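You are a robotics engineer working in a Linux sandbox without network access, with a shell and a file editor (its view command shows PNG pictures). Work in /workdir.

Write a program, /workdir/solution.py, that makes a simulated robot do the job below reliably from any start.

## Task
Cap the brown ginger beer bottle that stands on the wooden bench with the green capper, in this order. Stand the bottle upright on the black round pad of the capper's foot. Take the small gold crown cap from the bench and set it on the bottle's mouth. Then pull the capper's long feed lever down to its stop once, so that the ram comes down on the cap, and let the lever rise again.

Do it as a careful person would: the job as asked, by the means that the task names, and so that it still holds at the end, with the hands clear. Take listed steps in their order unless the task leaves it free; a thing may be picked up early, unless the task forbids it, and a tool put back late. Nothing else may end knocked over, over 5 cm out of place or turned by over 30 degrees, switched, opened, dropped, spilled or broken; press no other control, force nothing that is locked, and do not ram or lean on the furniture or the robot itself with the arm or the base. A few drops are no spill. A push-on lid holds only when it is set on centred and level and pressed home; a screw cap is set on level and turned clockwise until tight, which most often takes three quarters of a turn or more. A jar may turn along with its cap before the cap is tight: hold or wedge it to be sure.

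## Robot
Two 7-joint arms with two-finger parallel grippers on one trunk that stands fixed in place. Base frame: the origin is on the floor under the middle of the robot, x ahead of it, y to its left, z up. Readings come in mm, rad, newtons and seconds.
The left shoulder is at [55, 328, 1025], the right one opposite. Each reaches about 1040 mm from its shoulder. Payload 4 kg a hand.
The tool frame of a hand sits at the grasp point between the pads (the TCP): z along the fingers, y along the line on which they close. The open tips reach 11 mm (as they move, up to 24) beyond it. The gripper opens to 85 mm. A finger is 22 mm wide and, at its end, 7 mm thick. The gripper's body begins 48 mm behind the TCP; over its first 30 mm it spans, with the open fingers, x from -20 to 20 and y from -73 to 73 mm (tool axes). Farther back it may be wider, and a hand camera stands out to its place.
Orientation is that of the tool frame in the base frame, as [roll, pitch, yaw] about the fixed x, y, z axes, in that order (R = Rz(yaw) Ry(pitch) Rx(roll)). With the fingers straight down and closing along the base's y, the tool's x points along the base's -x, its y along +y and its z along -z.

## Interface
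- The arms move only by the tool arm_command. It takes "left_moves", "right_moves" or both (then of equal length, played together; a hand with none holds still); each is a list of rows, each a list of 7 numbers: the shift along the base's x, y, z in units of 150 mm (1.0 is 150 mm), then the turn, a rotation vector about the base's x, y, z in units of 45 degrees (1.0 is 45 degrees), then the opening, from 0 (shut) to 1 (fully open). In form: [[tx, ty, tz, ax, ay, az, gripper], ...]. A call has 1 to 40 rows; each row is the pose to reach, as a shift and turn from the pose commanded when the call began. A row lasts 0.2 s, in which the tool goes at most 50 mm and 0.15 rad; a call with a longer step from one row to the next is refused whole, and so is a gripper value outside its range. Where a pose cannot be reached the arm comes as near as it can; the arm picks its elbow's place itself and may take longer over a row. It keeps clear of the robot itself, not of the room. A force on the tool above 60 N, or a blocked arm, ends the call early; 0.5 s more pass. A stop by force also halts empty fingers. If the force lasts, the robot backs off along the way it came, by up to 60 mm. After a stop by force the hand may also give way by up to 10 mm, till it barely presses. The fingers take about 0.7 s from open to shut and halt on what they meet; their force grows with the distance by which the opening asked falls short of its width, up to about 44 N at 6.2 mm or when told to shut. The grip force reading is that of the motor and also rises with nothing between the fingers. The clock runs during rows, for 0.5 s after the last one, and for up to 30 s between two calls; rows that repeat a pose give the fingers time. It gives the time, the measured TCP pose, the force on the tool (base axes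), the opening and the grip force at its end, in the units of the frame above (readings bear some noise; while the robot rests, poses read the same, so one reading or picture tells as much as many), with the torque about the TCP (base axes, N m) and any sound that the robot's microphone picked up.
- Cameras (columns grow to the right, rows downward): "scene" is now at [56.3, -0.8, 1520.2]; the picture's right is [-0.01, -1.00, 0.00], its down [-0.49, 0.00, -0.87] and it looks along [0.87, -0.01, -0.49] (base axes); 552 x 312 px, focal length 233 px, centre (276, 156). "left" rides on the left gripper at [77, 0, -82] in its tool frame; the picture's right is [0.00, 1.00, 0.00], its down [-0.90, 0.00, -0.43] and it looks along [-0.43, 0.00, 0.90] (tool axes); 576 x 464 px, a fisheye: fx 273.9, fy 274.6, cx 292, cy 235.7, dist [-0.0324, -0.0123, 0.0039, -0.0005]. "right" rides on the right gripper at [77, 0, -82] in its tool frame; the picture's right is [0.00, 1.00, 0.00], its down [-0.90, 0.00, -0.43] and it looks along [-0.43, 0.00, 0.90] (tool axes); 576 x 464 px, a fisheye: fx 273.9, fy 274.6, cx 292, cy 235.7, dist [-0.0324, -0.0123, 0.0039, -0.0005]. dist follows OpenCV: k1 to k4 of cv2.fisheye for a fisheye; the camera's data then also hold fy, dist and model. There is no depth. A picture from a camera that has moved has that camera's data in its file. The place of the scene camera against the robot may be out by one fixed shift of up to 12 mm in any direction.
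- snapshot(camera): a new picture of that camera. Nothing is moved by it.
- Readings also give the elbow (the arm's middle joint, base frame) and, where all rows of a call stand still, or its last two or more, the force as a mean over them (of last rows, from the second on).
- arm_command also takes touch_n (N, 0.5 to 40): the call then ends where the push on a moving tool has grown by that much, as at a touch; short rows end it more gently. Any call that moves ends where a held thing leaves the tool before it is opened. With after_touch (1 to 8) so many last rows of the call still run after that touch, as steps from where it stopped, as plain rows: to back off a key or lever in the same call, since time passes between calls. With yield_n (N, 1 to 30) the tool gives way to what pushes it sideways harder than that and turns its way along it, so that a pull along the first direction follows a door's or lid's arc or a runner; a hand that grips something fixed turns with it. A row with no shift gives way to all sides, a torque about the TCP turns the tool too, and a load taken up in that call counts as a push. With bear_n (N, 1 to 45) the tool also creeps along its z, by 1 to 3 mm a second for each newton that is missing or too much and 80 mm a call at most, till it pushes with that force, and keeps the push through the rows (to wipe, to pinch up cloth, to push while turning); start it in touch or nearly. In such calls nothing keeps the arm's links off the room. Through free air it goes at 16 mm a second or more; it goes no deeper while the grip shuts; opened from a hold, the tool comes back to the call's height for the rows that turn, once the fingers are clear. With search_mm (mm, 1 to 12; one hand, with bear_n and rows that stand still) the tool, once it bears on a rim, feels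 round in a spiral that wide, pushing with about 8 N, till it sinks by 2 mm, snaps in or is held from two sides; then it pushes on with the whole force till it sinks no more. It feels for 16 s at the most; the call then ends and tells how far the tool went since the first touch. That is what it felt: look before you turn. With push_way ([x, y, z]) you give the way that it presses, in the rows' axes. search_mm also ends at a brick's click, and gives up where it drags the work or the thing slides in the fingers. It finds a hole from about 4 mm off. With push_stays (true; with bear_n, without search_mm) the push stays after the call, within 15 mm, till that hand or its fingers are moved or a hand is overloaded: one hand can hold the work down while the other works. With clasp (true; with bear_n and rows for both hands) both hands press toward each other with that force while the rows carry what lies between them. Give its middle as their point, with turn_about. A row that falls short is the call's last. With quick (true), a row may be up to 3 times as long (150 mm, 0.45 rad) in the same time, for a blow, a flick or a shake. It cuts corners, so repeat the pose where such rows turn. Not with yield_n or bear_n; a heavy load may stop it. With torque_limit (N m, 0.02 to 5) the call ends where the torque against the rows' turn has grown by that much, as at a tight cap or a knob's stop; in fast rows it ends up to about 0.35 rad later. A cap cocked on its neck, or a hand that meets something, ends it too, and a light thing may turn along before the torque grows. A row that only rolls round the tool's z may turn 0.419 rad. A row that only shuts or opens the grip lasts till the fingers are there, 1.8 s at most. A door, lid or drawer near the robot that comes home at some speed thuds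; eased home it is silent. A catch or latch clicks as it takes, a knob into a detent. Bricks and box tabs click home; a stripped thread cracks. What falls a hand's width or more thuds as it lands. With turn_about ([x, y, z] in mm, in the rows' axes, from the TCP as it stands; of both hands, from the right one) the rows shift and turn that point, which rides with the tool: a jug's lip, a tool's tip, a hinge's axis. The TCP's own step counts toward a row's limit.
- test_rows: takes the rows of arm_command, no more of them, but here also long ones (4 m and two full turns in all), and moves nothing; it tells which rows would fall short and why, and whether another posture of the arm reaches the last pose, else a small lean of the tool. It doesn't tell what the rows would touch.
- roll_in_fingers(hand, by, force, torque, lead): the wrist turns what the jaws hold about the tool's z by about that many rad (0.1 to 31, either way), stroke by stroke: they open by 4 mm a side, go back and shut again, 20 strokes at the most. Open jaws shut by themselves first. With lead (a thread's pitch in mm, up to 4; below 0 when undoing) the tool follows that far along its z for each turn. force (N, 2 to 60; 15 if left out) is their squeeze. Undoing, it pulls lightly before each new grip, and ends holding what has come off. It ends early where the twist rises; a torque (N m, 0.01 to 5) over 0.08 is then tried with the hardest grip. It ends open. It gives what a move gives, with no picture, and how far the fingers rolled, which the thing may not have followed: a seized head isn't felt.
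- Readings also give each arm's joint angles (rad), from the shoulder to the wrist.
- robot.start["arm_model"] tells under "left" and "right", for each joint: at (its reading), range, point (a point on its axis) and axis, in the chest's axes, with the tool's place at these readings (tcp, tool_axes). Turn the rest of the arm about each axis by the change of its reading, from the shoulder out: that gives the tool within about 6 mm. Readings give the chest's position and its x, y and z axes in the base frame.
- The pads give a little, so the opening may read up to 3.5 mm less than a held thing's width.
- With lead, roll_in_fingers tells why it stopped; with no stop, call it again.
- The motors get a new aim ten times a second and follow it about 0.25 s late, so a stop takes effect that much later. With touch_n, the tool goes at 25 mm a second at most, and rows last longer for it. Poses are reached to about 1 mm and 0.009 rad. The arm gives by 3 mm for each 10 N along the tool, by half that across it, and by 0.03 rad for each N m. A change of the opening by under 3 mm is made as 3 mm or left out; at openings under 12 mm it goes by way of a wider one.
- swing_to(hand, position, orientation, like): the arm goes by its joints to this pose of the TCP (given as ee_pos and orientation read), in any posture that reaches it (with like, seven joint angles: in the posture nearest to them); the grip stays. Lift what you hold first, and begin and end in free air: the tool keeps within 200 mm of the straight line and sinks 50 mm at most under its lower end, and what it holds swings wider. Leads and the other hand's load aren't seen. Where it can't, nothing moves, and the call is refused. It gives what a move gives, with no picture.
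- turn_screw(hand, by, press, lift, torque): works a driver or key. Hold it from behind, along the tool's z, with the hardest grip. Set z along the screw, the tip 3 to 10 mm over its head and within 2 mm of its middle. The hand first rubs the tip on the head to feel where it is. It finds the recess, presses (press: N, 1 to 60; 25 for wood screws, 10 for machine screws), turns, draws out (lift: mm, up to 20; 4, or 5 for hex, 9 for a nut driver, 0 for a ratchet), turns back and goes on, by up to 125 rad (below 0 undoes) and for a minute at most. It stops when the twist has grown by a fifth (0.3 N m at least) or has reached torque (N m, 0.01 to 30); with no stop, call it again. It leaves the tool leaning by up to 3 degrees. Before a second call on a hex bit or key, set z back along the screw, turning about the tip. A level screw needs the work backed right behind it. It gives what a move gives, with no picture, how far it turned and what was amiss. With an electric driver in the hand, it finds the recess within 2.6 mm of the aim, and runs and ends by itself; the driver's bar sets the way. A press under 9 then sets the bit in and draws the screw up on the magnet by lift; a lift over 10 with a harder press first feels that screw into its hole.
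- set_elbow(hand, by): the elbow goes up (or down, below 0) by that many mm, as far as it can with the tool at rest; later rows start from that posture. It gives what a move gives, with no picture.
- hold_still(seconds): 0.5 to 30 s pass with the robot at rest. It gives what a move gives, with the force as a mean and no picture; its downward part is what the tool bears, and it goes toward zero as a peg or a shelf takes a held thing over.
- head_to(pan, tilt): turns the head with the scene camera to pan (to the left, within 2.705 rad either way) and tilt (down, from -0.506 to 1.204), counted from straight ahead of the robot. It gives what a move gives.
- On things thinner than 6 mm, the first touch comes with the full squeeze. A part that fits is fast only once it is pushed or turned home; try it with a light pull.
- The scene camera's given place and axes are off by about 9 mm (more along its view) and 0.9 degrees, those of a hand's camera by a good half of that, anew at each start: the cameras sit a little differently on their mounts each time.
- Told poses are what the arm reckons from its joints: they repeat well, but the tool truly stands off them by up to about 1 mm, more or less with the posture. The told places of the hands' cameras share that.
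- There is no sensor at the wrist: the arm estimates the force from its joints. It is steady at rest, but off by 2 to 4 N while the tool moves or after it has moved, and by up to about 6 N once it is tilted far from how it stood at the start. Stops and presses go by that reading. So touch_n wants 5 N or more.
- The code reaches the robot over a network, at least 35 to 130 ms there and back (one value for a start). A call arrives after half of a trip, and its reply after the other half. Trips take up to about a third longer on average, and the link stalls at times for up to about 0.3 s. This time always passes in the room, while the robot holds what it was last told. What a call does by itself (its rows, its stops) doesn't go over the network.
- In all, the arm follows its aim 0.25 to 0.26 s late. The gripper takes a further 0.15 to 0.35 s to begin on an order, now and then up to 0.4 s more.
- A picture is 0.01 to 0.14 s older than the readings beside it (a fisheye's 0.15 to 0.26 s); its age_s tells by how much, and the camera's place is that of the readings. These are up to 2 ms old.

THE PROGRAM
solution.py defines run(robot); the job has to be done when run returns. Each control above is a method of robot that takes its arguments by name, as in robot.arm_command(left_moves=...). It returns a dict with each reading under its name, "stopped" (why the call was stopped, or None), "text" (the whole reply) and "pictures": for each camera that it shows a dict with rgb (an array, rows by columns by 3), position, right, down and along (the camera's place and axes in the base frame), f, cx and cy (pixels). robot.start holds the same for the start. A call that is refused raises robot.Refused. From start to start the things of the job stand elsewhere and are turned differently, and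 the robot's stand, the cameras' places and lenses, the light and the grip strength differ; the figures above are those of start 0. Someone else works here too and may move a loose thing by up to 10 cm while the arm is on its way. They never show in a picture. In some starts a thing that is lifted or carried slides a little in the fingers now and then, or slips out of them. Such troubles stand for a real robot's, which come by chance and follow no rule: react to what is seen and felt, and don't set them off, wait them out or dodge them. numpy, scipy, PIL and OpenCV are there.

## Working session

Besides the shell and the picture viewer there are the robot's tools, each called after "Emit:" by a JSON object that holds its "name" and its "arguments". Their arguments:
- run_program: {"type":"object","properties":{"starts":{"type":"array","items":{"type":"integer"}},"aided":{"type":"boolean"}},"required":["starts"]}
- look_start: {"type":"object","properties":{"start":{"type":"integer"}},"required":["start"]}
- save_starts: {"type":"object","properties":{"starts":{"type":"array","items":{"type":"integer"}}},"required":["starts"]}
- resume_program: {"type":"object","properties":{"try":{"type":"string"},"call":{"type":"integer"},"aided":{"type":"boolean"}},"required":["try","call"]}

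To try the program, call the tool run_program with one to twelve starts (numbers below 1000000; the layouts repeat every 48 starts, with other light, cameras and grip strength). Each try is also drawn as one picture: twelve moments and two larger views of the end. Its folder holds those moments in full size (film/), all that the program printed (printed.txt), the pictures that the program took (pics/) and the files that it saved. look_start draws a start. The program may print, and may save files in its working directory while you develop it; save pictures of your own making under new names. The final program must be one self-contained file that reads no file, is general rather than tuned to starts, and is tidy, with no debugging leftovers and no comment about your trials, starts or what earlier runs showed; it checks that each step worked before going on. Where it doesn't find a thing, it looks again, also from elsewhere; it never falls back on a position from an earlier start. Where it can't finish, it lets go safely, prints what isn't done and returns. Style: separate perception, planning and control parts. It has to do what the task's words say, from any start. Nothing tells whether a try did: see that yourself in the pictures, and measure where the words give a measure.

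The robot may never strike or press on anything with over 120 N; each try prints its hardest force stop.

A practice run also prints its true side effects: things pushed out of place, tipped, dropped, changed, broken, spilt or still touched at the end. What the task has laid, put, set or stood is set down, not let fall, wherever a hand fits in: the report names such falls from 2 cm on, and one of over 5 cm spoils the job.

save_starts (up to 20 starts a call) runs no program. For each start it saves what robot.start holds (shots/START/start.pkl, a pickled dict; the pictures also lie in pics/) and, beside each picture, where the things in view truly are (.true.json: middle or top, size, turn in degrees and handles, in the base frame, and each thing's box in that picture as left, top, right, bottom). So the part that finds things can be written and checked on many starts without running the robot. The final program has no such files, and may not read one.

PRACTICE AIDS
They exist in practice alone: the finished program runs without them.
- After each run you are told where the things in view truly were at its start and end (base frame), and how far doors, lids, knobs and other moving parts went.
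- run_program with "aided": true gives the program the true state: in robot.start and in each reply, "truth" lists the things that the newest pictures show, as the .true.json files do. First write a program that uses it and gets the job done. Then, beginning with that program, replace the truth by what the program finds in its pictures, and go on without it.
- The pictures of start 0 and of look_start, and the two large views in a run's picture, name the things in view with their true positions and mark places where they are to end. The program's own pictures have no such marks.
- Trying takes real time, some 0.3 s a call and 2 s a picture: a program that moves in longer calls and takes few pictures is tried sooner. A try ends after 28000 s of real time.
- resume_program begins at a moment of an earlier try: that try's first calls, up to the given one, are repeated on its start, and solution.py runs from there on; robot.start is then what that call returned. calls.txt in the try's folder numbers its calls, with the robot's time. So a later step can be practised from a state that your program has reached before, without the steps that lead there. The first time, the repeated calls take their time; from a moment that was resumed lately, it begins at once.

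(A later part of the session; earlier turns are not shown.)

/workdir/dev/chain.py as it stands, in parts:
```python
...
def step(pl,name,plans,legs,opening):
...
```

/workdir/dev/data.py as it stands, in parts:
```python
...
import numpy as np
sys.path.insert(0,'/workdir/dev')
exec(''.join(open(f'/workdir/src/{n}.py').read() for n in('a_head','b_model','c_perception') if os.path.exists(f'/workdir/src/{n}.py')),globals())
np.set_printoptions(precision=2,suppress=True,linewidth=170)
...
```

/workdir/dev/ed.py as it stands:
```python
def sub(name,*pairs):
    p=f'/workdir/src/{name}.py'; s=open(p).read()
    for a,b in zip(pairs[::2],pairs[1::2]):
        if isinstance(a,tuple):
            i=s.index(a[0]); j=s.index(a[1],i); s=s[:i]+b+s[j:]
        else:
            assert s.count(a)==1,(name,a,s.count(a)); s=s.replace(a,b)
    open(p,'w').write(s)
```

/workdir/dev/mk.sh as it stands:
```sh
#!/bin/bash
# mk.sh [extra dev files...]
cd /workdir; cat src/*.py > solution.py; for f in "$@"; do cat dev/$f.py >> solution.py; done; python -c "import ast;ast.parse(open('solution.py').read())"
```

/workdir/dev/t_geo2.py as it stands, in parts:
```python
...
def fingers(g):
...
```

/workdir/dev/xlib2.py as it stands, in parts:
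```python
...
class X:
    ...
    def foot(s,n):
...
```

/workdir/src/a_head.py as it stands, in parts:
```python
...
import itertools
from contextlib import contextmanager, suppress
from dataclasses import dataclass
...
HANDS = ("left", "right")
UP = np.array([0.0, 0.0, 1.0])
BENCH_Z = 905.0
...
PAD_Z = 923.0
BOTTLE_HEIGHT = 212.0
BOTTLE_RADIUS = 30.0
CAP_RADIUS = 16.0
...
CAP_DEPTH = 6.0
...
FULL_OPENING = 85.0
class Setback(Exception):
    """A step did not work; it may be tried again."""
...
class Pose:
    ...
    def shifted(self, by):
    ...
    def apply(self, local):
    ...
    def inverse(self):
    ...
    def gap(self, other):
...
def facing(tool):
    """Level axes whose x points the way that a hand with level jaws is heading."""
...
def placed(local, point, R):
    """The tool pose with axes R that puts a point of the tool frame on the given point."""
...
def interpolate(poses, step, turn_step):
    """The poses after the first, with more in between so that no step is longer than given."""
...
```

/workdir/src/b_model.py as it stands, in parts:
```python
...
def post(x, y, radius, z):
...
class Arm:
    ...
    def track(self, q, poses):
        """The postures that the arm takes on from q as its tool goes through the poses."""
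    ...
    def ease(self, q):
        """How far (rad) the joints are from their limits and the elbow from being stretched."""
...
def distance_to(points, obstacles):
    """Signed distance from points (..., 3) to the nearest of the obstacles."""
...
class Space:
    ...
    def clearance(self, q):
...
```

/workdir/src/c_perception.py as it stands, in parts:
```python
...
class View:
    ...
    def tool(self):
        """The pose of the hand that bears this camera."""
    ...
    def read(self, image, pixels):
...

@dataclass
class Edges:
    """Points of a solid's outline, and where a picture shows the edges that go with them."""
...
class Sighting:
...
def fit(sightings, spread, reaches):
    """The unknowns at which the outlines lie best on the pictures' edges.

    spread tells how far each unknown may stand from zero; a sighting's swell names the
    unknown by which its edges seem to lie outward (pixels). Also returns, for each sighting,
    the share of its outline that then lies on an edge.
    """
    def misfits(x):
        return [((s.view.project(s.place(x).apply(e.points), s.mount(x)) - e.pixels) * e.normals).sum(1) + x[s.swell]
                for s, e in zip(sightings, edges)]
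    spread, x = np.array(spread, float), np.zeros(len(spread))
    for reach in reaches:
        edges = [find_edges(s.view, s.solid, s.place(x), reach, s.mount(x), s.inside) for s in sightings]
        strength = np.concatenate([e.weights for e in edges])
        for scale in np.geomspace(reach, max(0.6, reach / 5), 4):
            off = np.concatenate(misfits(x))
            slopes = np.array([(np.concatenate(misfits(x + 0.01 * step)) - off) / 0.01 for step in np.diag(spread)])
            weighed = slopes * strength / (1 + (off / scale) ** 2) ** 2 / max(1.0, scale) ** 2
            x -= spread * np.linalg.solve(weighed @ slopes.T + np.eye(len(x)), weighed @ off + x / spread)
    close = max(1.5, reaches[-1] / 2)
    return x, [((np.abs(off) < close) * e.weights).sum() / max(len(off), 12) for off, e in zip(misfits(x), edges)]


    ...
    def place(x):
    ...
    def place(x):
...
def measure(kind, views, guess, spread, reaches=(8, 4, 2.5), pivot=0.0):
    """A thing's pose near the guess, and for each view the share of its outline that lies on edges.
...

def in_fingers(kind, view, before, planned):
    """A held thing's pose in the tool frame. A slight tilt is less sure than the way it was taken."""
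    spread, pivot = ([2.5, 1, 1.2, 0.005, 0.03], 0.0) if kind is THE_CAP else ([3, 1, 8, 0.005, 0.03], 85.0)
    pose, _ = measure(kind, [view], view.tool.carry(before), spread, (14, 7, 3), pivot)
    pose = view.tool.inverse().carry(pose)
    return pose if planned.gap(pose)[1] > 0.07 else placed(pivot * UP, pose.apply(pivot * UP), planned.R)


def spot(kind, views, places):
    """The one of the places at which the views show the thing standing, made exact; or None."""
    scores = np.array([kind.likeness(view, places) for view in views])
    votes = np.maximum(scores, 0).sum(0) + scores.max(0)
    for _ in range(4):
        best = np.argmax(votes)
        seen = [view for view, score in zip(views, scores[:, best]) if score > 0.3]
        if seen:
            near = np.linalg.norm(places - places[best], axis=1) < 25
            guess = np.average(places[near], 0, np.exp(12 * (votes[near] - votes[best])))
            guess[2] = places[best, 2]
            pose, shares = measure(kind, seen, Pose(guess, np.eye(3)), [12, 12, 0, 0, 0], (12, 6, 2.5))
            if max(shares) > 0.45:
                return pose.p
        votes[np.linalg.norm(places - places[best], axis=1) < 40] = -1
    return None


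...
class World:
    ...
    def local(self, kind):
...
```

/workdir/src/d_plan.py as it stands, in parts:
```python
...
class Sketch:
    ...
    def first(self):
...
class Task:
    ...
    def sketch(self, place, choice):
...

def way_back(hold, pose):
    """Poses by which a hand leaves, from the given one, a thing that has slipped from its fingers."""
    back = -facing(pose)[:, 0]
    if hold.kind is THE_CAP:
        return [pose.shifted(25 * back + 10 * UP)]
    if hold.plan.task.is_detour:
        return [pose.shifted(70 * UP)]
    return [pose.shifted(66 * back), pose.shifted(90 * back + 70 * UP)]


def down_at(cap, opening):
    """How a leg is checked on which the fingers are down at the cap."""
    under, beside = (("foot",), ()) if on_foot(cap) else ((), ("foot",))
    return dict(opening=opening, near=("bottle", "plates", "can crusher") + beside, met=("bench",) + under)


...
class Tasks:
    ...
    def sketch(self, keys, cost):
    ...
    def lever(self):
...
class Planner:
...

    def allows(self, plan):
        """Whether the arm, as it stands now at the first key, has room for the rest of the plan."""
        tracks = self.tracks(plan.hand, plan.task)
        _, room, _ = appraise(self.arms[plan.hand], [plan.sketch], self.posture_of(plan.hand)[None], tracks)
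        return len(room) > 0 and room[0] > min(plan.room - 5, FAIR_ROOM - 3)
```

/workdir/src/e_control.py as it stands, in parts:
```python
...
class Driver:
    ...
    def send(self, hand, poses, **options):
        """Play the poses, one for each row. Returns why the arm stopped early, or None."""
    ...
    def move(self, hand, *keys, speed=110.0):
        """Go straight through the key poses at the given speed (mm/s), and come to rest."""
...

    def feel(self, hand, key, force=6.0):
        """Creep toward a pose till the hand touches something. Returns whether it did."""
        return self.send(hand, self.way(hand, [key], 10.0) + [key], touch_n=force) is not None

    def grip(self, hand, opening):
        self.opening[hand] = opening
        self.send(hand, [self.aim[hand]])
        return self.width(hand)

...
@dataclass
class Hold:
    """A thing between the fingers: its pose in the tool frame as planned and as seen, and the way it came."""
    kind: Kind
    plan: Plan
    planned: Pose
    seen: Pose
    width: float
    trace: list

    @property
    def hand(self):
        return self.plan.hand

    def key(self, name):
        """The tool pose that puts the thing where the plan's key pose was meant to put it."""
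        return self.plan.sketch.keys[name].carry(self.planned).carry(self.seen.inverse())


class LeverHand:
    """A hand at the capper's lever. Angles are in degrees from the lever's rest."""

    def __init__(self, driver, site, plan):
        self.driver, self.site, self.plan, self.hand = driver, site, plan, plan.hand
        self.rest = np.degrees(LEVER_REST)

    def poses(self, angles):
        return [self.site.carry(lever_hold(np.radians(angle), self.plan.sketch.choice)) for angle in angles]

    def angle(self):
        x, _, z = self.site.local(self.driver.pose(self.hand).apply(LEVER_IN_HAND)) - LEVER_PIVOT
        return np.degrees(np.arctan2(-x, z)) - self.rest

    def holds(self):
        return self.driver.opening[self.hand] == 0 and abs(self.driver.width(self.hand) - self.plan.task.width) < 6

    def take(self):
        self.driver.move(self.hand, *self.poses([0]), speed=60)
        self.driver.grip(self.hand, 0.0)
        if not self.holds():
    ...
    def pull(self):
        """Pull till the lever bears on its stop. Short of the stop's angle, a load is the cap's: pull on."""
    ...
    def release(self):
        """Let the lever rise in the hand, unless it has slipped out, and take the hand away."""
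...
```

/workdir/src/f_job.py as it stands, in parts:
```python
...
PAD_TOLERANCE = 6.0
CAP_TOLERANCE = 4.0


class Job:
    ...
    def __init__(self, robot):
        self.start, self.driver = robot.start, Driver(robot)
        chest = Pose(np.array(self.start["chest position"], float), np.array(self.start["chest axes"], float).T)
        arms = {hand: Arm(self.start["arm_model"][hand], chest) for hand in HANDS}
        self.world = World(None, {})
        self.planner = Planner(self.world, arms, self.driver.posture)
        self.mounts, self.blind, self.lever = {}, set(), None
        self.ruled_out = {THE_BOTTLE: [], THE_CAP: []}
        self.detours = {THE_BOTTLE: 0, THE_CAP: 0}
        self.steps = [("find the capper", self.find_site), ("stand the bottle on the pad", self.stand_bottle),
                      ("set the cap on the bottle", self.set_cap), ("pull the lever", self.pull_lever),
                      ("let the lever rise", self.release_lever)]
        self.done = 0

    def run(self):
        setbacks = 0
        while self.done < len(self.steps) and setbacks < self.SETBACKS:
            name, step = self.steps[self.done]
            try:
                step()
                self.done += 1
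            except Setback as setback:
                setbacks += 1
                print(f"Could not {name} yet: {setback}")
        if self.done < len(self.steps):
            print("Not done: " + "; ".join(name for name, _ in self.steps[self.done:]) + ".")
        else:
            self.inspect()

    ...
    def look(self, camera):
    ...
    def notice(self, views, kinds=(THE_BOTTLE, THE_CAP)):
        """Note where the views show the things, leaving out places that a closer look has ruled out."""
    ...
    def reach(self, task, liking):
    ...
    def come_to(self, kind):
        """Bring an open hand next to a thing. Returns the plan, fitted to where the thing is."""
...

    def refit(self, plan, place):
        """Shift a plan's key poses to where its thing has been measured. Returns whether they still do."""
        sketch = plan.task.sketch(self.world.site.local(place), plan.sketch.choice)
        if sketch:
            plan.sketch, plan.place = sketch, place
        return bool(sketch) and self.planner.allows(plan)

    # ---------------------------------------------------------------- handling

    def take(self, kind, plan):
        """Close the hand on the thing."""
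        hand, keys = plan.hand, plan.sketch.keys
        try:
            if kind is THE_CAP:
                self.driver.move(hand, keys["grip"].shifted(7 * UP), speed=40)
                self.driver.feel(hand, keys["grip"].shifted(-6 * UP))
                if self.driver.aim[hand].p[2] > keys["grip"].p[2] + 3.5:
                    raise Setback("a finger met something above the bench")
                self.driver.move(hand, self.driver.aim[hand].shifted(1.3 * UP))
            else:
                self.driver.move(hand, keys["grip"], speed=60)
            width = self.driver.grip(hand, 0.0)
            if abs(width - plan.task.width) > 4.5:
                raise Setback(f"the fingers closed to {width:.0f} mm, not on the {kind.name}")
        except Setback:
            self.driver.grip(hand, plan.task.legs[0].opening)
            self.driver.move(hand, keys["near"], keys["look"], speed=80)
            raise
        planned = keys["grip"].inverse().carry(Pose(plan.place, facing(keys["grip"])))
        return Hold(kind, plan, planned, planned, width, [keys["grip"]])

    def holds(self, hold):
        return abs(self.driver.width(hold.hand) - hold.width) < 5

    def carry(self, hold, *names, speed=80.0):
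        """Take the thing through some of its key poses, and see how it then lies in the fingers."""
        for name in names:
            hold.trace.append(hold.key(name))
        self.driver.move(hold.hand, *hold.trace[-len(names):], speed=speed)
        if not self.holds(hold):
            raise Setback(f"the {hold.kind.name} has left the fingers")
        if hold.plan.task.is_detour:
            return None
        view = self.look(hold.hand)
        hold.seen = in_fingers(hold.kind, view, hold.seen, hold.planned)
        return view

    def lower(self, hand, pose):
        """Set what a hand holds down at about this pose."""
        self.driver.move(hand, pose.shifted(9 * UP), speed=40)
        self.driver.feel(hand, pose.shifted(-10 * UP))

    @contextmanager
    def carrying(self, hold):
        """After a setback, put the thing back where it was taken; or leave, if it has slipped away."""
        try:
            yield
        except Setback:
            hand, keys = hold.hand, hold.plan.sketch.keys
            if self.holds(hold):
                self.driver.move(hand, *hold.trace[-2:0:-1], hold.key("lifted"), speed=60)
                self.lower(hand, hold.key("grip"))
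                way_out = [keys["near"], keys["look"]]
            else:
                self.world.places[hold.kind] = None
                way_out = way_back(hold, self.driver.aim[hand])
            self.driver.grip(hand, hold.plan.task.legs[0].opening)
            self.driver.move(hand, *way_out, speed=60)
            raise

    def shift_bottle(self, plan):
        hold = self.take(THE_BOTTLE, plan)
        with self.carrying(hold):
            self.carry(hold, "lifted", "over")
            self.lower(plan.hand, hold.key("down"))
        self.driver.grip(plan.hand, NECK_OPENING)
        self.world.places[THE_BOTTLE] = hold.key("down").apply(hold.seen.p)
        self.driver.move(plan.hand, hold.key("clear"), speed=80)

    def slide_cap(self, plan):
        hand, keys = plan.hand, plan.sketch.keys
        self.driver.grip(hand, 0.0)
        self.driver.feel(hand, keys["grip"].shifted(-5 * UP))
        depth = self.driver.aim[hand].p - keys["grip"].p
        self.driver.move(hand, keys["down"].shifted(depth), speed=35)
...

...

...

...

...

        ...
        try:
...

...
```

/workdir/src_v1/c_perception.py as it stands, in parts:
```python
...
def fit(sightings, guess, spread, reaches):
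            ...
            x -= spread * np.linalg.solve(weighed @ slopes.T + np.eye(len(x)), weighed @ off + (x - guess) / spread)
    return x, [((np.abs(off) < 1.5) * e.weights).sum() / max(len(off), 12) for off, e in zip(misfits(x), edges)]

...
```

```bash
cd /workdir/dev; cat > /tmp/p.py <<'EOF'
import sys; sys.path.insert(0,'/workdir/dev')
from ed import sub
sub('c_perception',"    close = max(1.5, reaches[-1] / 2)\n    return x, [((np.abs(off) < close) * e.weights)","    return x, [((np.abs(off) < 1.5) * e.weights)",
('def in_fingers(','def spot('),'''def in_fingers(kind, view, before, planned):
    """A held thing's pose in the tool frame, and the share of its outline that bears this out.

    A slight tilt is less sure than the way the thing was taken.
    """
    spread, pivot = ([2.5, 1, 1.2, 0.005, 0.03], 0.0) if kind is THE_CAP else ([3, 1, 8, 0.005, 0.03], 85.0)
    pose, (share,) = measure(kind, [view], view.tool.carry(before), spread, (14, 7, 3), pivot)
    pose = view.tool.inverse().carry(pose)
    if planned.gap(pose)[1] < 0.07:
        pose = placed(pivot * UP, pose.apply(pivot * UP), planned.R)
    return pose, share


''')
sub('d_plan',('def way_back(','def down_at('),'''def stands_level(foot, cap):
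    """Whether a bottle that is set down at a point (site frame) has only the bench under it."""
    low = WORKSHOP["foot"] + WORKSHOP["plates"] + ([] if cap is None else [post(*cap[:2], CAP_RADIUS, (905, 912))])
    return distance_to(np.array([foot[0], foot[1], BENCH_Z + 5]), low) > BOTTLE_RADIUS + 4


def ways_out(kind, pose):
    """Ways by which an open hand can leave, from the given pose, a thing that it no longer holds."""
    ways = [[(25, 10)]] if kind is THE_CAP else [[(66, 0), (80, 100)], [(45, 45), (60, 130)], [(10, 60), (10, 150)]]
    return [[pose.shifted(up * UP - back * facing(pose)[:, 0]) for back, up in way] for way in ways]


''',
'''    def allows(self, plan):''','''    def roomiest(self, hand, ways):
        """Of some short ways from where the arm stands, the one with most room."""
        arm, now = self.arms[hand], self.posture_of(hand)
        space = self.space(hand, Leg(0, FULL_OPENING, without=("bottle",)))

        def room(way):
            postures = arm.track(now, interpolate([arm.pose(now), *way], 15, 0.1))[1:]
            return min(space.clearance(postures).min(), 300 * arm.ease(postures).min())
        return max(ways, key=room)

    def allows(self, plan):''')
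sub('e_control',
('    def feel(self','    def grip('),'''    def feel(self, hand, key, force=6.0, speed=10.0):
        """Creep toward a pose till the force on the hand changes. Returns whether it did."""
        return self.send(hand, self.way(hand, [key], speed) + [key], touch_n=force) is not None

    def lower(self, hand, pose):
        """Set down what a hand holds, about where this pose has it. Feels again after an early touch."""
        for _ in range(3):
            self.feel(hand, pose.shifted(-10 * UP))
            if self.aim[hand].p[2] < pose.p[2] + 4:
                break

''',
('@dataclass\nclass Hold','class LeverHand'),'''class Hold:
    """A thing between the fingers: its pose in the tool frame as planned and as seen, and the keys it has passed."""

    def __init__(self, driver, kind, plan):
        self.driver, self.kind, self.plan, self.hand = driver, kind, plan, plan.hand
        self.keys, self.width = plan.sketch.keys, driver.width(plan.hand)
        self.planned = self.seen = self.keys["grip"].inverse().carry(Pose(plan.place, facing(self.keys["grip"])))
        self.passed, self.first_share = [], None

    def holds(self):
        return abs(self.driver.width(self.hand) - self.width) < 5

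    def key(self, name):
        """The tool pose that puts the thing where the plan's key pose was meant to put it."""
        return self.keys[name].carry(self.planned).carry(self.seen.inverse())

    def carry(self, *names, speed=80.0):
        for name in names:
            self.driver.move(self.hand, self.key(name), speed=speed)
            self.passed.append(name)
            if not self.holds():
                raise Setback(f"the {self.kind.name} has left the fingers")

    def watch(self, view):
        """Note how a view from the hand shows the thing lying in the fingers."""
        pose, share = in_fingers(self.kind, view, self.seen, self.planned)
        self.first_share = self.first_share or share
        if not self.holds() or share < 0.45 * self.first_share:
            raise Setback(f"the {self.kind.name} has slipped in the fingers")
        self.seen = pose

    def way_back(self):
        """The tool poses, closely spaced, from where the hand is back to where the thing was lifted."""
        here = self.driver.aim[self.hand]
        return [here] + interpolate([here, *map(self.key, reversed(self.passed))], 10, 0.06)


''')
s=open('/workdir/src/f_job.py').read()
i=s.index('    # ---------------------------------------------------------------- handling')
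s=s[:i]+'''    # ---------------------------------------------------------------- handling

    def take(self, kind, plan):
        """Close the hand on the thing."""
        hand, keys = plan.hand, plan.sketch.keys
        try:
            if kind is THE_CAP:
                self.driver.move(hand, keys["grip"].shifted(7 * UP), speed=40)
                self.driver.lower(hand, keys["grip"])
                if self.driver.aim[hand].p[2] > keys["grip"].p[2] + 4:
                    raise Setback("a finger met something above the bench")
                self.driver.move(hand, self.driver.aim[hand].shifted(1.3 * UP))
            elif self.driver.feel(hand, keys["grip"], 9.0, speed=25):
                raise Setback("the hand met something short of the bottle")
            width = self.driver.grip(hand, 0.0)
            if abs(width - plan.task.width) > 4.5:
                raise Setback(f"the fingers closed to {width:.0f} mm, not on the {kind.name}")
        except Setback:
            self.driver.grip(hand, plan.task.legs[0].opening)
            self.driver.move(hand, keys["near"], keys["look"], speed=80)
            raise
        self.hold = Hold(self.driver, kind, plan)
        return self.hold

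    def watch(self, hold):
        view = self.look(hold.hand)
        hold.watch(view)
        return view

    def carry_bottle(self, hold, name):
        """Take the bottle slowly to a key pose. Should it sink in the fingers and drag, the hand feels it and stops."""
        for _ in range(5):
            touched = self.driver.feel(hold.hand, hold.key(name), speed=25)
            self.watch(hold)
            if not touched:
                hold.passed.append(name)
                return
        raise Setback("something is in the bottle's way")

    def open_hand(self, place):
        """Let go of what is held, which then is at this place (None if that isn't known)."""
        hold, self.hold = self.hold, None
        self.world.places[hold.kind] = place
        self.driver.grip(hold.hand, hold.plan.task.legs[0].opening)

    def put_back(self, hold):
        """Set a held thing down on the bench: the cap where it lay, the bottle at the nearest level place."""
        site, way = self.world.site, hold.way_back()
        if hold.kind is THE_BOTTLE:
            level = [stands_level(site.local(pose.apply(hold.seen.p)), self.world.local(THE_CAP)) for pose in way]
            way = way[:(level + [True]).index(True) + 1]
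        with suppress(Setback):
            self.driver.move(hold.hand, *(pose.shifted(4 * UP) for pose in way), speed=50)
        pose = self.driver.aim[hold.hand]
        x, y, z = pose.apply(hold.seen.p)
        self.driver.lower(hold.hand, pose.shifted((hold.plan.place[2] - z) * UP))
        return np.array([x, y, hold.plan.place[2]])

    def let_go(self):
        """Free the hands safely of whatever they still hold."""
        if self.lever:
            self.lever.release()
            self.lever = None
        if hold := self.hold:
            self.open_hand(self.put_back(hold) if hold.holds() else None)
            ways = ways_out(hold.kind, self.driver.aim[hold.hand])
            self.driver.move(hold.hand, *self.planner.roomiest(hold.hand, ways), speed=60)

    def shift_bottle(self, plan):
        hold = self.take(THE_BOTTLE, plan)
        hold.carry("lifted", "over")
        self.driver.lower(plan.hand, hold.key("down"))
        self.open_hand(hold.key("down").apply(hold.seen.p))
        self.driver.move(plan.hand, hold.key("clear"), speed=80)

    def slide_cap(self, plan):
        hand, keys = plan.hand, plan.sketch.keys
        self.driver.grip(hand, 0.0)
        self.driver.lower(hand, keys["grip"])
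        depth = self.driver.aim[hand].p - keys["grip"].p - SLIDE_PRESS * UP
        self.driver.move(hand, keys["grip"].shifted(depth), keys["down"].shifted(depth), speed=35)
        self.world.places[THE_CAP] = plan.place + keys["down"].p - keys["grip"].p
        self.driver.move(hand, keys["clear"], speed=80)

    def fetch(self, kind):
        """Take hold of a thing for its step; from a cramped place, bring it somewhere handier first."""
        while (plan := self.come_to(kind)).task.is_detour:
            self.detours[kind] += 1
            (self.slide_cap if kind is THE_CAP else self.shift_bottle)(plan)
        return self.take(kind, plan)

    # ---------------------------------------------------------------- the steps

    def stand_bottle(self):
        hold = self.fetch(THE_BOTTLE)
        hand, pad = hold.hand, self.world.site.apply(PAD_Z * UP)
        self.watch(hold)
        hold.carry("lifted", speed=60)
        self.watch(hold)
        for name in ("drawn", "before", "over"):
            self.carry_bottle(hold, name)
        self.driver.lower(hand, hold.key("down"))
        self.open_hand(pad)
        views = []
        for name in ("out", "clear"):
            self.driver.move(hand, hold.keys[name], speed=80)
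            views.append(self.look(hand))
        pose, shares = measure(THE_BOTTLE, views, Pose(pad, np.eye(3)), [6, 6, 2, 0, 0], (14, 7, 3))
        self.world.places[THE_BOTTLE] = pose.p if shares[1] > 0.4 else None
        if shares[1] <= 0.4 or np.linalg.norm((pose.p - pad)[:2]) > PAD_TOLERANCE:
            raise Setback("it does not stand in the middle of the pad")

    def set_cap(self):
        self.notice([self.look("scene")], [THE_CAP])
        hold = self.fetch(THE_CAP)
        hold.carry("lifted", speed=60)
        self.watch(hold)
        hold.carry("drawn", "below")
        for _ in range(3):
            seat = self.seat_cap(hold)
            self.open_hand(None)
            self.driver.move(hold.hand, hold.keys["clear"], speed=60)
            cap, (share,) = measure(THE_CAP, [self.look(hold.hand)], Pose(seat, np.eye(3)), [3, 3, 3, 0.1, 0.1])
            if share < THE_CAP.sure:
                break
            if np.linalg.norm(cap.p - seat) < CAP_TOLERANCE and cap.R[2, 2] > np.cos(0.2):
                return
            self.take_off_mouth(hold, cap.p - seat)
        raise Setback("it does not sit on the mouth")

    def seat_cap(self, hold):
        """Bring the held cap up to the bottle and down onto its mouth. Returns where it then is to be."""
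        views, pad = [], self.world.site.apply(PAD_Z * UP)
        for name in ("abreast", "facing"):
            hold.carry(name)
            views.append(self.watch(hold))
        bottle, shares = measure(THE_BOTTLE, views, Pose(self.world.places[THE_BOTTLE], np.eye(3)), [4, 4, 2, 0, 0])
        if max(shares) < 0.35 or np.linalg.norm(bottle.p - pad) > PAD_TOLERANCE + 4:
            self.world.places[THE_BOTTLE], self.done = None, 1
            raise Setback("the bottle is no longer on the pad")
        seat = bottle.p + (BOTTLE_HEIGHT - CAP_DEPTH) * UP
        shift = seat - hold.keys["down"].apply(hold.planned.p)
        hold.keys.update({name: hold.keys[name].shifted(shift) for name in ("over", "down", "clear")})
        hold.carry("over", speed=35)
        self.driver.move(hold.hand, hold.key("down").shifted(7 * UP), speed=35)
        self.driver.lower(hold.hand, hold.key("down"))
        if not hold.holds() or self.driver.aim[hold.hand].p[2] > hold.key("down").p[2] + 4.5:
            raise Setback("it did not sink onto the mouth")
        return seat

    def take_off_mouth(self, hold, offset):
        """Take a cap that lies askew on the mouth, by this offset, back into the hand that set it."""
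        hold.seen, hold.passed = hold.planned, hold.passed[:hold.passed.index("below") + 1]
        self.driver.move(hold.hand, hold.key("down").shifted(offset), speed=40)
        self.driver.grip(hold.hand, 0.0)
        self.hold = hold
        self.driver.move(hold.hand, hold.key("over").shifted(offset), hold.key("facing"), speed=35)

    def pull_lever(self):
        plan = self.reach(self.planner.tasks.lever(), {hand: 4 * (hand in self.mounts) for hand in HANDS})
        self.lever = LeverHand(self.driver, self.world.site, plan)
        self.lever.take()
        self.lever.pull()

    def inspect(self):
        pass


def run(robot):
    Job(robot).run()
'''
open('/workdir/src/f_job.py','w').write(s)
sub('f_job','("let the lever rise", self.release_lever)','("let the lever rise", self.let_go)',
'self.mounts, self.blind, self.lever = {}, set(), None','self.mounts, self.blind = {}, set()\n        self.hold = self.lever = None',
'CAP_TOLERANCE = 4.0\n','CAP_TOLERANCE = 4.0\nSLIDE_PRESS = 1.3\n',
'''            try:
                step()
''','''            try:
                self.let_go()
                step()
''',
'''        if self.done < len(self.steps):
            print(''','''        if self.done < len(self.steps):
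            with suppress(Setback):
                self.let_go()
            print(''')
sub('a_head','from contextlib import contextmanager, suppress','from contextlib import suppress')
EOF
python /tmp/p.py; cd ..; dev/mk.sh spy
```

```text
(no output)
```

Emit:
{"name": "run_program", "arguments": {"starts": [1,18,21,49,50,53], "aided": true}}

```text
start 1: the program ran to its end; ended at 175 s after 84 calls; force stops 0; side effects: none; picture: runs/015_start1/film.png
truly, at the start (base frame, mm): ginger beer bottle middle [411.0, -59.0, 1011.0], turned -173.0 degrees; bottle capper foot top [590.0, -330.0, 923.0], turned -90.0 degrees; crown cap middle [562.0, -518.0, 908.0], turned 144.0 degrees; left ginger beer bottle's neck top [411.0, -59.0, 1111.0], turned -173.0 degrees; bottle capper lever middle [594.0, -363.0, 1378.0], turned to -0.0 degrees (shut 0.0, open 85.0); gingham jar cover middle [448.0, 367.0, 906.0], its own corners [[531.0, 445.0, 906.0], [374.0, 450.0, 906.0], [366.0, 293.0, 906.0], [524.0, 288.0, 906.0]], 100% lying open; capper ram middle [590.0, -330.0, 1232.0], slid to -0.0 (shut 0.0, open 50.0); fruit press plate middle [550.0, 80.0, 1250.0], slid to 0.0 (shut 0.0, open 172.0); fruit press crank middle [502.0, 80.0, 1312.0], turned to 0.0 degrees (shut 0.0, open 360.0); ice cream maker lid middle [697.0, 470.0, 1073.0], turned to -0.0 degrees (shut 0.0, open 100.0); gingham jar cover middle [448.0, 607.0, 905.0], its own corners [[524.0, 692.0, 906.0], [367.0, 683.0, 906.0], [373.0, 526.0, 906.0], [531.0, 535.0, 906.0]], 100% lying open; ice cream paddle middle [700.0, 470.0, 1010.0], turned to -0.0 degrees (shut 0.0, open 360.0); can crusher ram middle [550.0, -670.0, 1166.0], slid to -0.0 (shut 0.0, open 115.0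); ice cream maker middle [696.0, 470.0, 986.0], turned -90.0 degrees; food tin middle [86.0, -576.0, 895.0], turned 173.0 degrees
truly, at the end (base frame, mm): ginger beer bottle middle [590.0, -331.0, 1029.0], turned 151.0 degrees; bottle capper foot top [590.0, -330.0, 923.0], turned -90.0 degrees; bottle capper lever middle [594.0, -363.0, 1378.0], turned to -0.0 degrees (shut 0.0, open 85.0); capper ram middle [590.0, -330.0, 1232.0], slid to 0.0 (shut 0.0, open 50.0); gingham jar cover middle [448.0, 367.0, 906.0], its own corners [[531.0, 445.0, 906.0], [374.0, 450.0, 906.0], [366.0, 293.0, 906.0], [524.0, 288.0, 906.0]], 100% lying open; pickle jar middle [783.0, -282.0, 1549.0], turned -129.0 degrees; hops jar clip middle [743.0, -164.0, 1591.0], turned to -0.0 degrees (shut 0.0, open 80.0); pickle jar middle [782.0, -383.0, 1549.0], turned -50.0 degrees; storage jar middle [795.0, -166.0, 1562.0], turned -92.0 degrees; pickle jar middle [779.0, -486.0, 1549.0], turned -66.0 degrees; fruit press plate middle [550.0, 80.0, 1250.0], slid to 0.0 (shut 0.0, open 172.0); fruit press crank middle [502.0, 80.0, 1312.0], turned to 0.0 degrees (shut 0.0, open 360.0); hops jar lid middle [795.0, -166.0, 1634.0], turned to -0.0 degrees (shut 0.0, open 125.0); ice cream maker lid middle [697.0, 470.0, 1073.0], turned to -0.0 degrees (shut 0.0, open 100.0); gingham jar cover middle [448.0, 607.0, 905.0], its own corners [[524.0, 692.0, 906.0], [367.0, 683.0, 906.0], [373.0, 526.0, 906.0], [531.0, 535.0, 906.0]], 100% lying open; ice cream paddle middle [700.0, 470.0, 1010.0], turned to -0.0 degrees (shut 0.0, open 360.0)
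truly, parts that move: bottle capper lever turns from 0 (shut) to 85 (open) degrees: -0 at the start, -0 to 54.9 on the way, -0 at the end; capper ram slides from 0 (shut) to 50 (open) mm: -0 at the start, -0 to 32.3 on the way, 0 at the end; fruit press plate slides from 0 (shut) to 172 (open) mm: 0 at the start, 0 to 0 on the way, 0 at the end; fruit press crank turns from 0 (shut) to 360 (open) degrees: 0 at the start, 0 to 0 on the way, 0 at the end; ice cream maker lid turns from 0 (shut) to 100 (open) degrees: -0 at the start, -0 to -0 on the way, -0 at the end; ice cream paddle turns from 0 (shut) to 360 (open) degrees: -0 at the start, -0 to -0 on the way, -0 at the end; can crusher ram slides from 0 (shut) to 115 (open) mm: -0 at the start, -0 to -0 on the way, -0 at the end; can crusher lever turns from 0 (shut) to 85 (open) degrees: -0 at the start, -0 to -0 on the way, -0 at the end
Sr62 Br32 [21]w59.6 [39]stood [ 0.5 -0.5] [ 0. -1.] Cr15 Cr16 [47]w34.0 [65]capped (array([  1.,   1., 104.]), 0) Lr40 [81]pulled [-60.   0. 180.] a55.1 5@47.5 6@50.5 6@51.9 6@53.4 10@54.5 22@54.7 33@54.9 t=175.0

start 18: the program ran to its end; ended at 190 s after 90 calls; force stops 0; side effects: none; picture: runs/015_start18/film.png
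truly, at the start (base frame, mm): ginger beer bottle middle [542.0, 110.0, 1011.0], turned -166.0 degrees; bottle capper foot top [721.0, 255.0, 923.0], turned -45.0 degrees; crown cap middle [665.0, 106.0, 908.0], turned 102.0 degrees; left ginger beer bottle's neck top [542.0, 110.0, 1111.0], turned -166.0 degrees; bottle capper lever middle [747.0, 234.0, 1378.0], turned to -0.0 degrees (shut 0.0, open 85.0); jam jar middle [469.0, -344.0, 1209.0], turned -159.0 degrees; jam jar middle [398.0, -421.0, 1209.0], turned -143.0 degrees; jam jar middle [541.0, -274.0, 1209.0], turned -179.0 degrees; fruit press plate middle [403.0, 516.0, 1250.0], slid to 0.0 (shut 0.0, open 172.0); fruit press crank middle [369.0, 482.0, 1312.0], turned to 0.0 degrees (shut 0.0, open 360.0); jam jar middle [321.0, -492.0, 1209.0], turned -179.0 degrees; jam jar middle [467.0, -494.0, 1209.0], turned -113.0 degrees; food tin middle [466.0, -347.0, 895.0], turned -180.0 degrees; jam jar middle [609.0, -351.0, 1209.0], turned -85.0 degrees; food tin middle [399.0, -419.0, 895.0], turned 180.0 degrees; food tin middle [539.0, -276.0, 895.0], turned -142.0 degrees
truly, at the end (base frame, mm): ginger beer bottle middle [721.0, 255.0, 1029.0], turned 179.0 degrees; bottle capper foot top [721.0, 255.0, 923.0], turned -45.0 degrees; left ginger beer bottle's neck top [721.0, 255.0, 1129.0], turned 179.0 degrees; bottle capper lever middle [747.0, 234.0, 1378.0], turned to -0.0 degrees (shut 0.0, open 85.0); pickle jar middle [823.0, 425.0, 1549.0], turned -84.0 degrees; capper ram middle [721.0, 255.0, 1232.0], slid to 0.0 (shut 0.0, open 50.0); hops jar clip middle [712.0, 480.0, 1591.0], turned to -0.0 degrees (shut 0.0, open 80.0); pickle jar middle [894.0, 353.0, 1549.0], turned -5.0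 degrees; storage jar middle [750.0, 515.0, 1562.0], turned -47.0 degrees; pickle jar middle [965.0, 278.0, 1549.0], turned -21.0 degrees; hops jar lid middle [750.0, 515.0, 1634.0], turned to -0.0 degrees (shut 0.0, open 125.0); yeast jar clip middle [620.0, 575.0, 1591.0], turned to -0.0 degrees (shut 0.0, open 80.0); storage jar middle [660.0, 608.0, 1562.0], turned -50.0 degrees; yeast jar lid middle [660.0, 608.0, 1634.0], turned to -0.0 degrees (shut 0.0, open 125.0); fruit press crank middle [369.0, 482.0, 1312.0], turned to 0.0 degrees (shut 0.0, open 360.0); fruit press plate middle [403.0, 516.0, 1250.0], slid to 0.0 (shut 0.0, open 172.0)
truly, parts that move: bottle capper lever turns from 0 (shut) to 85 (open) degrees: -0 at the start, -0 to 54.9 on the way, -0 at the end; fruit press plate slides from 0 (shut) to 172 (open) mm: 0 at the start, 0 to 0 on the way, 0 at the end; fruit press crank turns from 0 (shut) to 360 (open) degrees: 0 at the start, 0 to 0 on the way, 0 at the end; capper ram slides from 0 (shut) to 50 (open) mm: -0 at the start, -0 to 32.3 on the way, 0 at the end; hops jar clip turns from 0 (shut) to 80 (open) degrees: -0 at the start, -0 to -0 on the way, -0 at the end; rye jar clip turns from 0 (shut) to 80 (open) degrees: -0 at the start, -0 to -0 on the way, -0 at the end; can crusher ram slides from 0 (shut) to 115 (open) mm: -0 at the start, -0 to -0 on the way, -0 at the end; can crusher lever turns from 0 (shut) to 85 (open) degrees: -0 at the start, -0 to -0 on the way, -0 at the end
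Sr20 Br44 [19]w58.9 SLID bottle [-6.4  0.2  1.5] tilt 0 [36]stood [ 0.2 -0.2] [0. 0.] Cr27 Dr39 Cr27 MOVED[51] cap [-145.  -66.  908.] -> [-111. -129.  908.] tilt 0 hand 106 [53]w33.9 [71]capped (array([  0.,   1., 104.]), 0) Ll52a [87]pulled [-75. -20.   0.] a54.8 9@51.6 6@52.7 7@54.3 10@54.6 17@54.7 23@54.8 29@54.9 t=189.6

start 21: the program ran to its end; ended at 244 s after 104 calls; force stops 0; side effects: none; picture: runs/015_start21/film.png
truly, at the start (base frame, mm): ginger beer bottle middle [581.0, -146.0, 1011.0], turned 83.0 degrees; bottle capper foot top [590.0, -330.0, 923.0], turned -90.0 degrees; crown cap middle [438.0, -302.0, 908.0], turned 153.0 degrees; left ginger beer bottle's neck top [581.0, -146.0, 1111.0], turned 83.0 degrees; bottle capper lever middle [594.0, -363.0, 1378.0], turned to -0.0 degrees (shut 0.0, open 85.0); gingham jar cover middle [448.0, 367.0, 906.0], its own corners [[531.0, 445.0, 906.0], [374.0, 450.0, 906.0], [366.0, 293.0, 906.0], [524.0, 288.0, 906.0]], 100% lying open; capper ram middle [590.0, -330.0, 1232.0], slid to -0.0 (shut 0.0, open 50.0); fruit press plate middle [550.0, 80.0, 1250.0], slid to 0.0 (shut 0.0, open 172.0); fruit press crank middle [502.0, 80.0, 1312.0], turned to 0.0 degrees (shut 0.0, open 360.0); ice cream maker lid middle [697.0, 470.0, 1073.0], turned to -0.0 degrees (shut 0.0, open 100.0); gingham jar cover middle [448.0, 607.0, 905.0], its own corners [[524.0, 692.0, 906.0], [367.0, 683.0, 906.0], [373.0, 526.0, 906.0], [531.0, 535.0, 906.0]], 100% lying open; ice cream paddle middle [700.0, 470.0, 1010.0], turned to -0.0 degrees (shut 0.0, open 360.0); can crusher ram middle [550.0, -670.0, 1166.0], slid to -0.0 (shut 0.0, open 115.0); ice cream maker middle [696.0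, 470.0, 986.0], turned -90.0 degrees; food tin middle [86.0, -576.0, 895.0], turned 173.0 degrees
truly, at the end (base frame, mm): ginger beer bottle middle [591.0, -330.0, 1029.0], turned 63.0 degrees; bottle capper foot top [590.0, -330.0, 923.0], turned -90.0 degrees; crown cap middle [-89250.0, -19250.0, -99996.0], turned 179.0 degrees; left ginger beer bottle's neck top [591.0, -330.0, 1129.0], turned 63.0 degrees; bottle capper lever middle [594.0, -363.0, 1378.0], turned to -0.0 degrees (shut 0.0, open 85.0); capper ram middle [590.0, -330.0, 1232.0], slid to 0.0 (shut 0.0, open 50.0); pickle jar middle [783.0, -282.0, 1549.0], turned -129.0 degrees; pickle jar middle [782.0, -383.0, 1549.0], turned -50.0 degrees; pickle jar middle [779.0, -486.0, 1549.0], turned -66.0 degrees; can crusher lever middle [554.0, -703.0, 1346.0], turned to -0.0 degrees (shut 0.0, open 85.0); fruit press plate middle [550.0, 80.0, 1250.0], slid to 0.0 (shut 0.0, open 172.0)
truly, parts that move: bottle capper lever turns from 0 (shut) to 85 (open) degrees: -0 at the start, -0 to 54.7 on the way, -0 at the end; capper ram slides from 0 (shut) to 50 (open) mm: -0 at the start, -0 to 32.2 on the way, 0 at the end; fruit press plate slides from 0 (shut) to 172 (open) mm: 0 at the start, 0 to 0 on the way, 0 at the end; fruit press crank turns from 0 (shut) to 360 (open) degrees: 0 at the start, 0 to 0 on the way, 0 at the end; ice cream maker lid turns from 0 (shut) to 100 (open) degrees: -0 at the start, -0 to -0 on the way, -0 at the end; ice cream paddle turns from 0 (shut) to 360 (open) degrees: -0 at the start, -0 to -0 on the way, -0 at the end; can crusher ram slides from 0 (shut) to 115 (open) mm: -0 at the start, -0 to -0 on the way, -0 at the end; hops jar clip turns from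 0 (shut) to 80 (open) degrees: -0 at the start, -0 to -0 on the way, -0 at the end
Sr55 Br32 [20]w58.9 [37]stood [ 0.2 -0.1] [1. 0.] Cr23 Dr26 Cr23 MOVED[61] cap [-152.   28.  908.] -> [-189.   87.  908.] tilt 0 hand 151 [63]w32.3 [81]capped (array([  2.,  -1., 104.]), 0) Ll44a [101]pulled [-45.   0. 180.] a54.7 8@50.0 9@51.6 12@52.5 10@54.4 17@54.5 22@54.6 28@54.7 t=243.5

start 49: the program ran to its end; ended at 180 s after 86 calls; force stops 0; side effects: none; picture: runs/015_start49/film.png
truly, at the start (base frame, mm): ginger beer bottle middle [411.0, -59.0, 1011.0], turned -173.0 degrees; bottle capper foot top [590.0, -330.0, 923.0], turned -90.0 degrees; crown cap middle [562.0, -518.0, 908.0], turned 144.0 degrees; left ginger beer bottle's neck top [411.0, -59.0, 1111.0], turned -173.0 degrees; bottle capper lever middle [594.0, -363.0, 1378.0], turned to -0.0 degrees (shut 0.0, open 85.0); gingham jar cover middle [448.0, 367.0, 906.0], its own corners [[531.0, 445.0, 906.0], [374.0, 450.0, 906.0], [366.0, 293.0, 906.0], [524.0, 288.0, 906.0]], 100% lying open; capper ram middle [590.0, -330.0, 1232.0], slid to -0.0 (shut 0.0, open 50.0); fruit press plate middle [550.0, 80.0, 1250.0], slid to 0.0 (shut 0.0, open 172.0); fruit press crank middle [502.0, 80.0, 1312.0], turned to 0.0 degrees (shut 0.0, open 360.0); ice cream maker lid middle [697.0, 470.0, 1073.0], turned to -0.0 degrees (shut 0.0, open 100.0); gingham jar cover middle [448.0, 607.0, 905.0], its own corners [[524.0, 692.0, 906.0], [367.0, 683.0, 906.0], [373.0, 526.0, 906.0], [531.0, 535.0, 906.0]], 100% lying open; ice cream paddle middle [700.0, 470.0, 1010.0], turned to -0.0 degrees (shut 0.0, open 360.0); can crusher ram middle [550.0, -670.0, 1166.0], slid to -0.0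 (shut 0.0, open 115.0); ice cream maker middle [696.0, 470.0, 986.0], turned -90.0 degrees; food tin middle [86.0, -576.0, 895.0], turned 173.0 degrees
truly, at the end (base frame, mm): ginger beer bottle middle [588.0, -331.0, 1029.0], turned 146.0 degrees; bottle capper foot top [590.0, -330.0, 923.0], turned -90.0 degrees; left ginger beer bottle's neck top [588.0, -331.0, 1129.0], turned 146.0 degrees; bottle capper lever middle [594.0, -363.0, 1378.0], turned to -0.0 degrees (shut 0.0, open 85.0); gingham jar cover middle [448.0, 367.0, 906.0], its own corners [[531.0, 445.0, 906.0], [374.0, 450.0, 906.0], [366.0, 293.0, 906.0], [524.0, 288.0, 906.0]], 100% lying open; capper ram middle [590.0, -330.0, 1232.0], slid to 0.0 (shut 0.0, open 50.0); pickle jar middle [783.0, -282.0, 1549.0], turned -129.0 degrees; pickle jar middle [782.0, -383.0, 1549.0], turned -50.0 degrees; hops jar clip middle [743.0, -164.0, 1591.0], turned to -0.0 degrees (shut 0.0, open 80.0); storage jar middle [795.0, -166.0, 1562.0], turned -92.0 degrees; pickle jar middle [779.0, -486.0, 1549.0], turned -66.0 degrees; fruit press plate middle [550.0, 80.0, 1250.0], slid to 0.0 (shut 0.0, open 172.0); fruit press crank middle [502.0, 80.0, 1312.0], turned to 0.0 degrees (shut 0.0, open 360.0); hops jar lid middle [795.0, -166.0, 1634.0], turned to -0.0 degrees (shut 0.0, open 125.0); ice cream maker lid middle [697.0, 470.0, 1073.0], turned to -0.0 degrees (shut 0.0, open 100.0); gingham jar cover middle [448.0, 607.0, 905.0], its own corners [[524.0, 692.0, 906.0], [367.0, 683.0, 906.0], [373.0, 526.0, 906.0], [531.0, 535.0, 906.0]], 100% lying open
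truly, parts that move: bottle capper lever turns from 0 (shut) to 85 (open) degrees: -0 at the start, -0 to 54.8 on the way, -0 at the end; capper ram slides from 0 (shut) to 50 (open) mm: -0 at the start, -0 to 32.2 on the way, 0 at the end; fruit press plate slides from 0 (shut) to 172 (open) mm: 0 at the start, 0 to 0 on the way, 0 at the end; fruit press crank turns from 0 (shut) to 360 (open) degrees: 0 at the start, 0 to 0 on the way, 0 at the end; ice cream maker lid turns from 0 (shut) to 100 (open) degrees: -0 at the start, -0 to -0 on the way, -0 at the end; ice cream paddle turns from 0 (shut) to 360 (open) degrees: -0 at the start, -0 to -0 on the way, -0 at the end; can crusher ram slides from 0 (shut) to 115 (open) mm: -0 at the start, -0 to -0 on the way, -0 at the end; can crusher lever turns from 0 (shut) to 85 (open) degrees: -0 at the start, -0 to -0 on the way, -0 at the end
Sr46 Br32 [20]w59.5 [38]stood [-0.6 -1.4] [-2. -1.] Cr17 Cr18 [50]w34.0 [68]capped (array([  2.,   0., 104.]), 0) Lr54 [83]pulled [-45. -20. 180.] a55.2 9@47.3 9@50.3 10@51.7 14@52.7 11@54.4 20@54.6 31@54.8 t=180.2

start 50: the program ran to its end; ended at 165 s after 82 calls; force stops 0; side effects: none; picture: runs/015_start50/film.png
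truly, at the start (base frame, mm): ginger beer bottle middle [499.0, 272.0, 1011.0], turned -165.0 degrees; bottle capper foot top [651.0, 255.0, 923.0], turned -45.0 degrees; crown cap middle [589.0, 71.0, 908.0], turned -85.0 degrees; left ginger beer bottle's neck top [499.0, 272.0, 1111.0], turned -165.0 degrees; bottle capper lever middle [676.0, 234.0, 1378.0], turned to -0.0 degrees (shut 0.0, open 85.0); jam jar middle [399.0, -344.0, 1209.0], turned -159.0 degrees; jam jar middle [470.0, -274.0, 1209.0], turned -179.0 degrees; jam jar middle [327.0, -421.0, 1209.0], turned -143.0 degrees; jam jar middle [469.0, -424.0, 1209.0], turned -118.0 degrees; jam jar middle [538.0, -351.0, 1209.0], turned -85.0 degrees; fruit press plate middle [332.0, 516.0, 1250.0], slid to 0.0 (shut 0.0, open 172.0); fruit press crank middle [298.0, 482.0, 1312.0], turned to 0.0 degrees (shut 0.0, open 360.0); jam jar middle [396.0, -494.0, 1209.0], turned -113.0 degrees; capper ram middle [651.0, 255.0, 1232.0], slid to -0.0 (shut 0.0, open 50.0); strawberry middle [619.0, 506.0, 925.0], turned -133.0 degrees; berry bowl middle [636.0, 523.0, 926.0], turned -135.0 degrees
truly, at the end (base frame, mm): ginger beer bottle middle [651.0, 255.0, 1029.0], turned 165.0 degrees; bottle capper foot top [651.0, 255.0, 923.0], turned -45.0 degrees; crown cap middle [-49497.0, -76650.0, -99996.0], turned -44.0 degrees; left ginger beer bottle's neck top [651.0, 255.0, 1129.0], turned 165.0 degrees; bottle capper lever middle [676.0, 234.0, 1378.0], turned to -0.0 degrees (shut 0.0, open 85.0); capper ram middle [651.0, 255.0, 1232.0], slid to 0.0 (shut 0.0, open 50.0); jam jar middle [470.0, -274.0, 1209.0], turned -179.0 degrees; food tin middle [468.0, -276.0, 895.0], turned -142.0 degrees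; jam jar middle [399.0, -344.0, 1209.0], turned -159.0 degrees; fruit press crank middle [298.0, 482.0, 1312.0], turned to 0.0 degrees (shut 0.0, open 360.0); food tin middle [396.0, -347.0, 895.0], turned -180.0 degrees; fruit press plate middle [332.0, 516.0, 1250.0], slid to 0.0 (shut 0.0, open 172.0); can crusher lever middle [888.0, -34.0, 1346.0], turned to -0.0 degrees (shut 0.0, open 85.0); jam jar middle [538.0, -351.0, 1209.0], turned -85.0 degrees
truly, parts that move: bottle capper lever turns from 0 (shut) to 85 (open) degrees: -0 at the start, -0 to 54.8 on the way, -0 at the end; fruit press plate slides from 0 (shut) to 172 (open) mm: 0 at the start, 0 to 0 on the way, 0 at the end; fruit press crank turns from 0 (shut) to 360 (open) degrees: 0 at the start, 0 to 0 on the way, 0 at the end; capper ram slides from 0 (shut) to 50 (open) mm: -0 at the start, -0 to 32.2 on the way, 0 at the end; can crusher ram slides from 0 (shut) to 115 (open) mm: -0 at the start, -0 to -0 on the way, -0 at the end; can crusher lever turns from 0 (shut) to 85 (open) degrees: -0 at the start, -0 to -0 on the way, -0 at the end
Sr56 Br44 [15]w59.1 [32]stood [ 0.4 -0.7] [-0.7  0.7] Cr27 Cr27 [44]w32.1 [62]capped (array([  0.,   1., 104.]), 0) Ll46a [79]pulled [-90. -20. 180.] a54.6 5@50.4 7@51.7 9@52.7 9@54.5 16@54.6 22@54.7 30@54.8 t=164.7

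start 53: the program ran to its end; ended at 156 s after 80 calls; force stops 0; side effects: none; picture: runs/015_start53/film.png
truly, at the start (base frame, mm): ginger beer bottle middle [454.0, 206.0, 1011.0], turned -129.0 degrees; bottle capper foot top [651.0, 255.0, 923.0], turned -45.0 degrees; crown cap middle [485.0, 85.0, 908.0], turned 48.0 degrees; left ginger beer bottle's neck top [454.0, 206.0, 1111.0], turned -129.0 degrees; bottle capper lever middle [676.0, 234.0, 1378.0], turned to -0.0 degrees (shut 0.0, open 85.0); jam jar middle [399.0, -344.0, 1209.0], turned -159.0 degrees; jam jar middle [470.0, -274.0, 1209.0], turned -179.0 degrees; jam jar middle [327.0, -421.0, 1209.0], turned -143.0 degrees; jam jar middle [469.0, -424.0, 1209.0], turned -118.0 degrees; jam jar middle [538.0, -351.0, 1209.0], turned -85.0 degrees; fruit press plate middle [332.0, 516.0, 1250.0], slid to 0.0 (shut 0.0, open 172.0); jam jar middle [396.0, -494.0, 1209.0], turned -113.0 degrees; storage jar middle [471.0, -297.0, 1550.0], turned -139.0 degrees; capper ram middle [651.0, 255.0, 1232.0], slid to -0.0 (shut 0.0, open 50.0); strawberry middle [619.0, 506.0, 925.0], turned -133.0 degrees; berry bowl middle [636.0, 523.0, 926.0], turned -135.0 degrees
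truly, at the end (base frame, mm): ginger beer bottle middle [650.0, 255.0, 1029.0], turned -159.0 degrees; bottle capper foot top [651.0, 255.0, 923.0], turned -45.0 degrees; crown cap middle [-49497.0, -76650.0, -99996.0], turned 77.0 degrees; left ginger beer bottle's neck top [650.0, 255.0, 1129.0], turned -159.0 degrees; bottle capper lever middle [676.0, 234.0, 1378.0], turned to -0.0 degrees (shut 0.0, open 85.0); pickle jar middle [753.0, 425.0, 1549.0], turned -84.0 degrees; hops jar clip middle [641.0, 480.0, 1591.0], turned to -0.0 degrees (shut 0.0, open 80.0); pickle jar middle [823.0, 353.0, 1549.0], turned -5.0 degrees; capper ram middle [651.0, 255.0, 1232.0], slid to 0.0 (shut 0.0, open 50.0); storage jar middle [680.0, 515.0, 1562.0], turned -47.0 degrees; hops jar lid middle [680.0, 515.0, 1634.0], turned to -0.0 degrees (shut 0.0, open 125.0); pickle jar middle [894.0, 278.0, 1549.0], turned -21.0 degrees; yeast jar clip middle [549.0, 575.0, 1591.0], turned to -0.0 degrees (shut 0.0, open 80.0); storage jar middle [589.0, 608.0, 1562.0], turned -50.0 degrees; yeast jar lid middle [589.0, 608.0, 1634.0], turned to -0.0 degrees (shut 0.0, open 125.0); fruit press crank middle [298.0, 482.0, 1312.0], turned to 0.0 degrees (shut 0.0, open 360.0)
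truly, parts that move: bottle capper lever turns from 0 (shut) to 85 (open) degrees: -0 at the start, -0 to 54.9 on the way, -0 at the end; fruit press plate slides from 0 (shut) to 172 (open) mm: 0 at the start, 0 to 0 on the way, 0 at the end; capper ram slides from 0 (shut) to 50 (open) mm: -0 at the start, -0 to 32.3 on the way, 0 at the end; can crusher ram slides from 0 (shut) to 115 (open) mm: -0 at the start, -0 to -0 on the way, -0 at the end; fruit press crank turns from 0 (shut) to 360 (open) degrees: 0 at the start, 0 to 0 on the way, 0 at the end; can crusher lever turns from 0 (shut) to 85 (open) degrees: -0 at the start, -0 to -0 on the way, -0 at the end; hops jar clip turns from 0 (shut) to 80 (open) degrees: -0 at the start, -0 to -0 on the way, -0 at the end; hops jar lid turns from 0 (shut) to 125 (open) degrees: -0 at the start, -0 to -0 on the way, -0 at the end
Sr40 Br40 [15]w59.1 [32]stood [-0.5  0.7] [-0.7  0.7] Cr27 [39]w32.1 [57]capped (array([  0.,   2., 104.]), 0) Ll50a [77]pulled [-90. -20. 180.] a54.9 6@50.0 6@51.7 10@52.6 7@54.4 17@54.6 21@54.7 30@54.9 t=156.0
```

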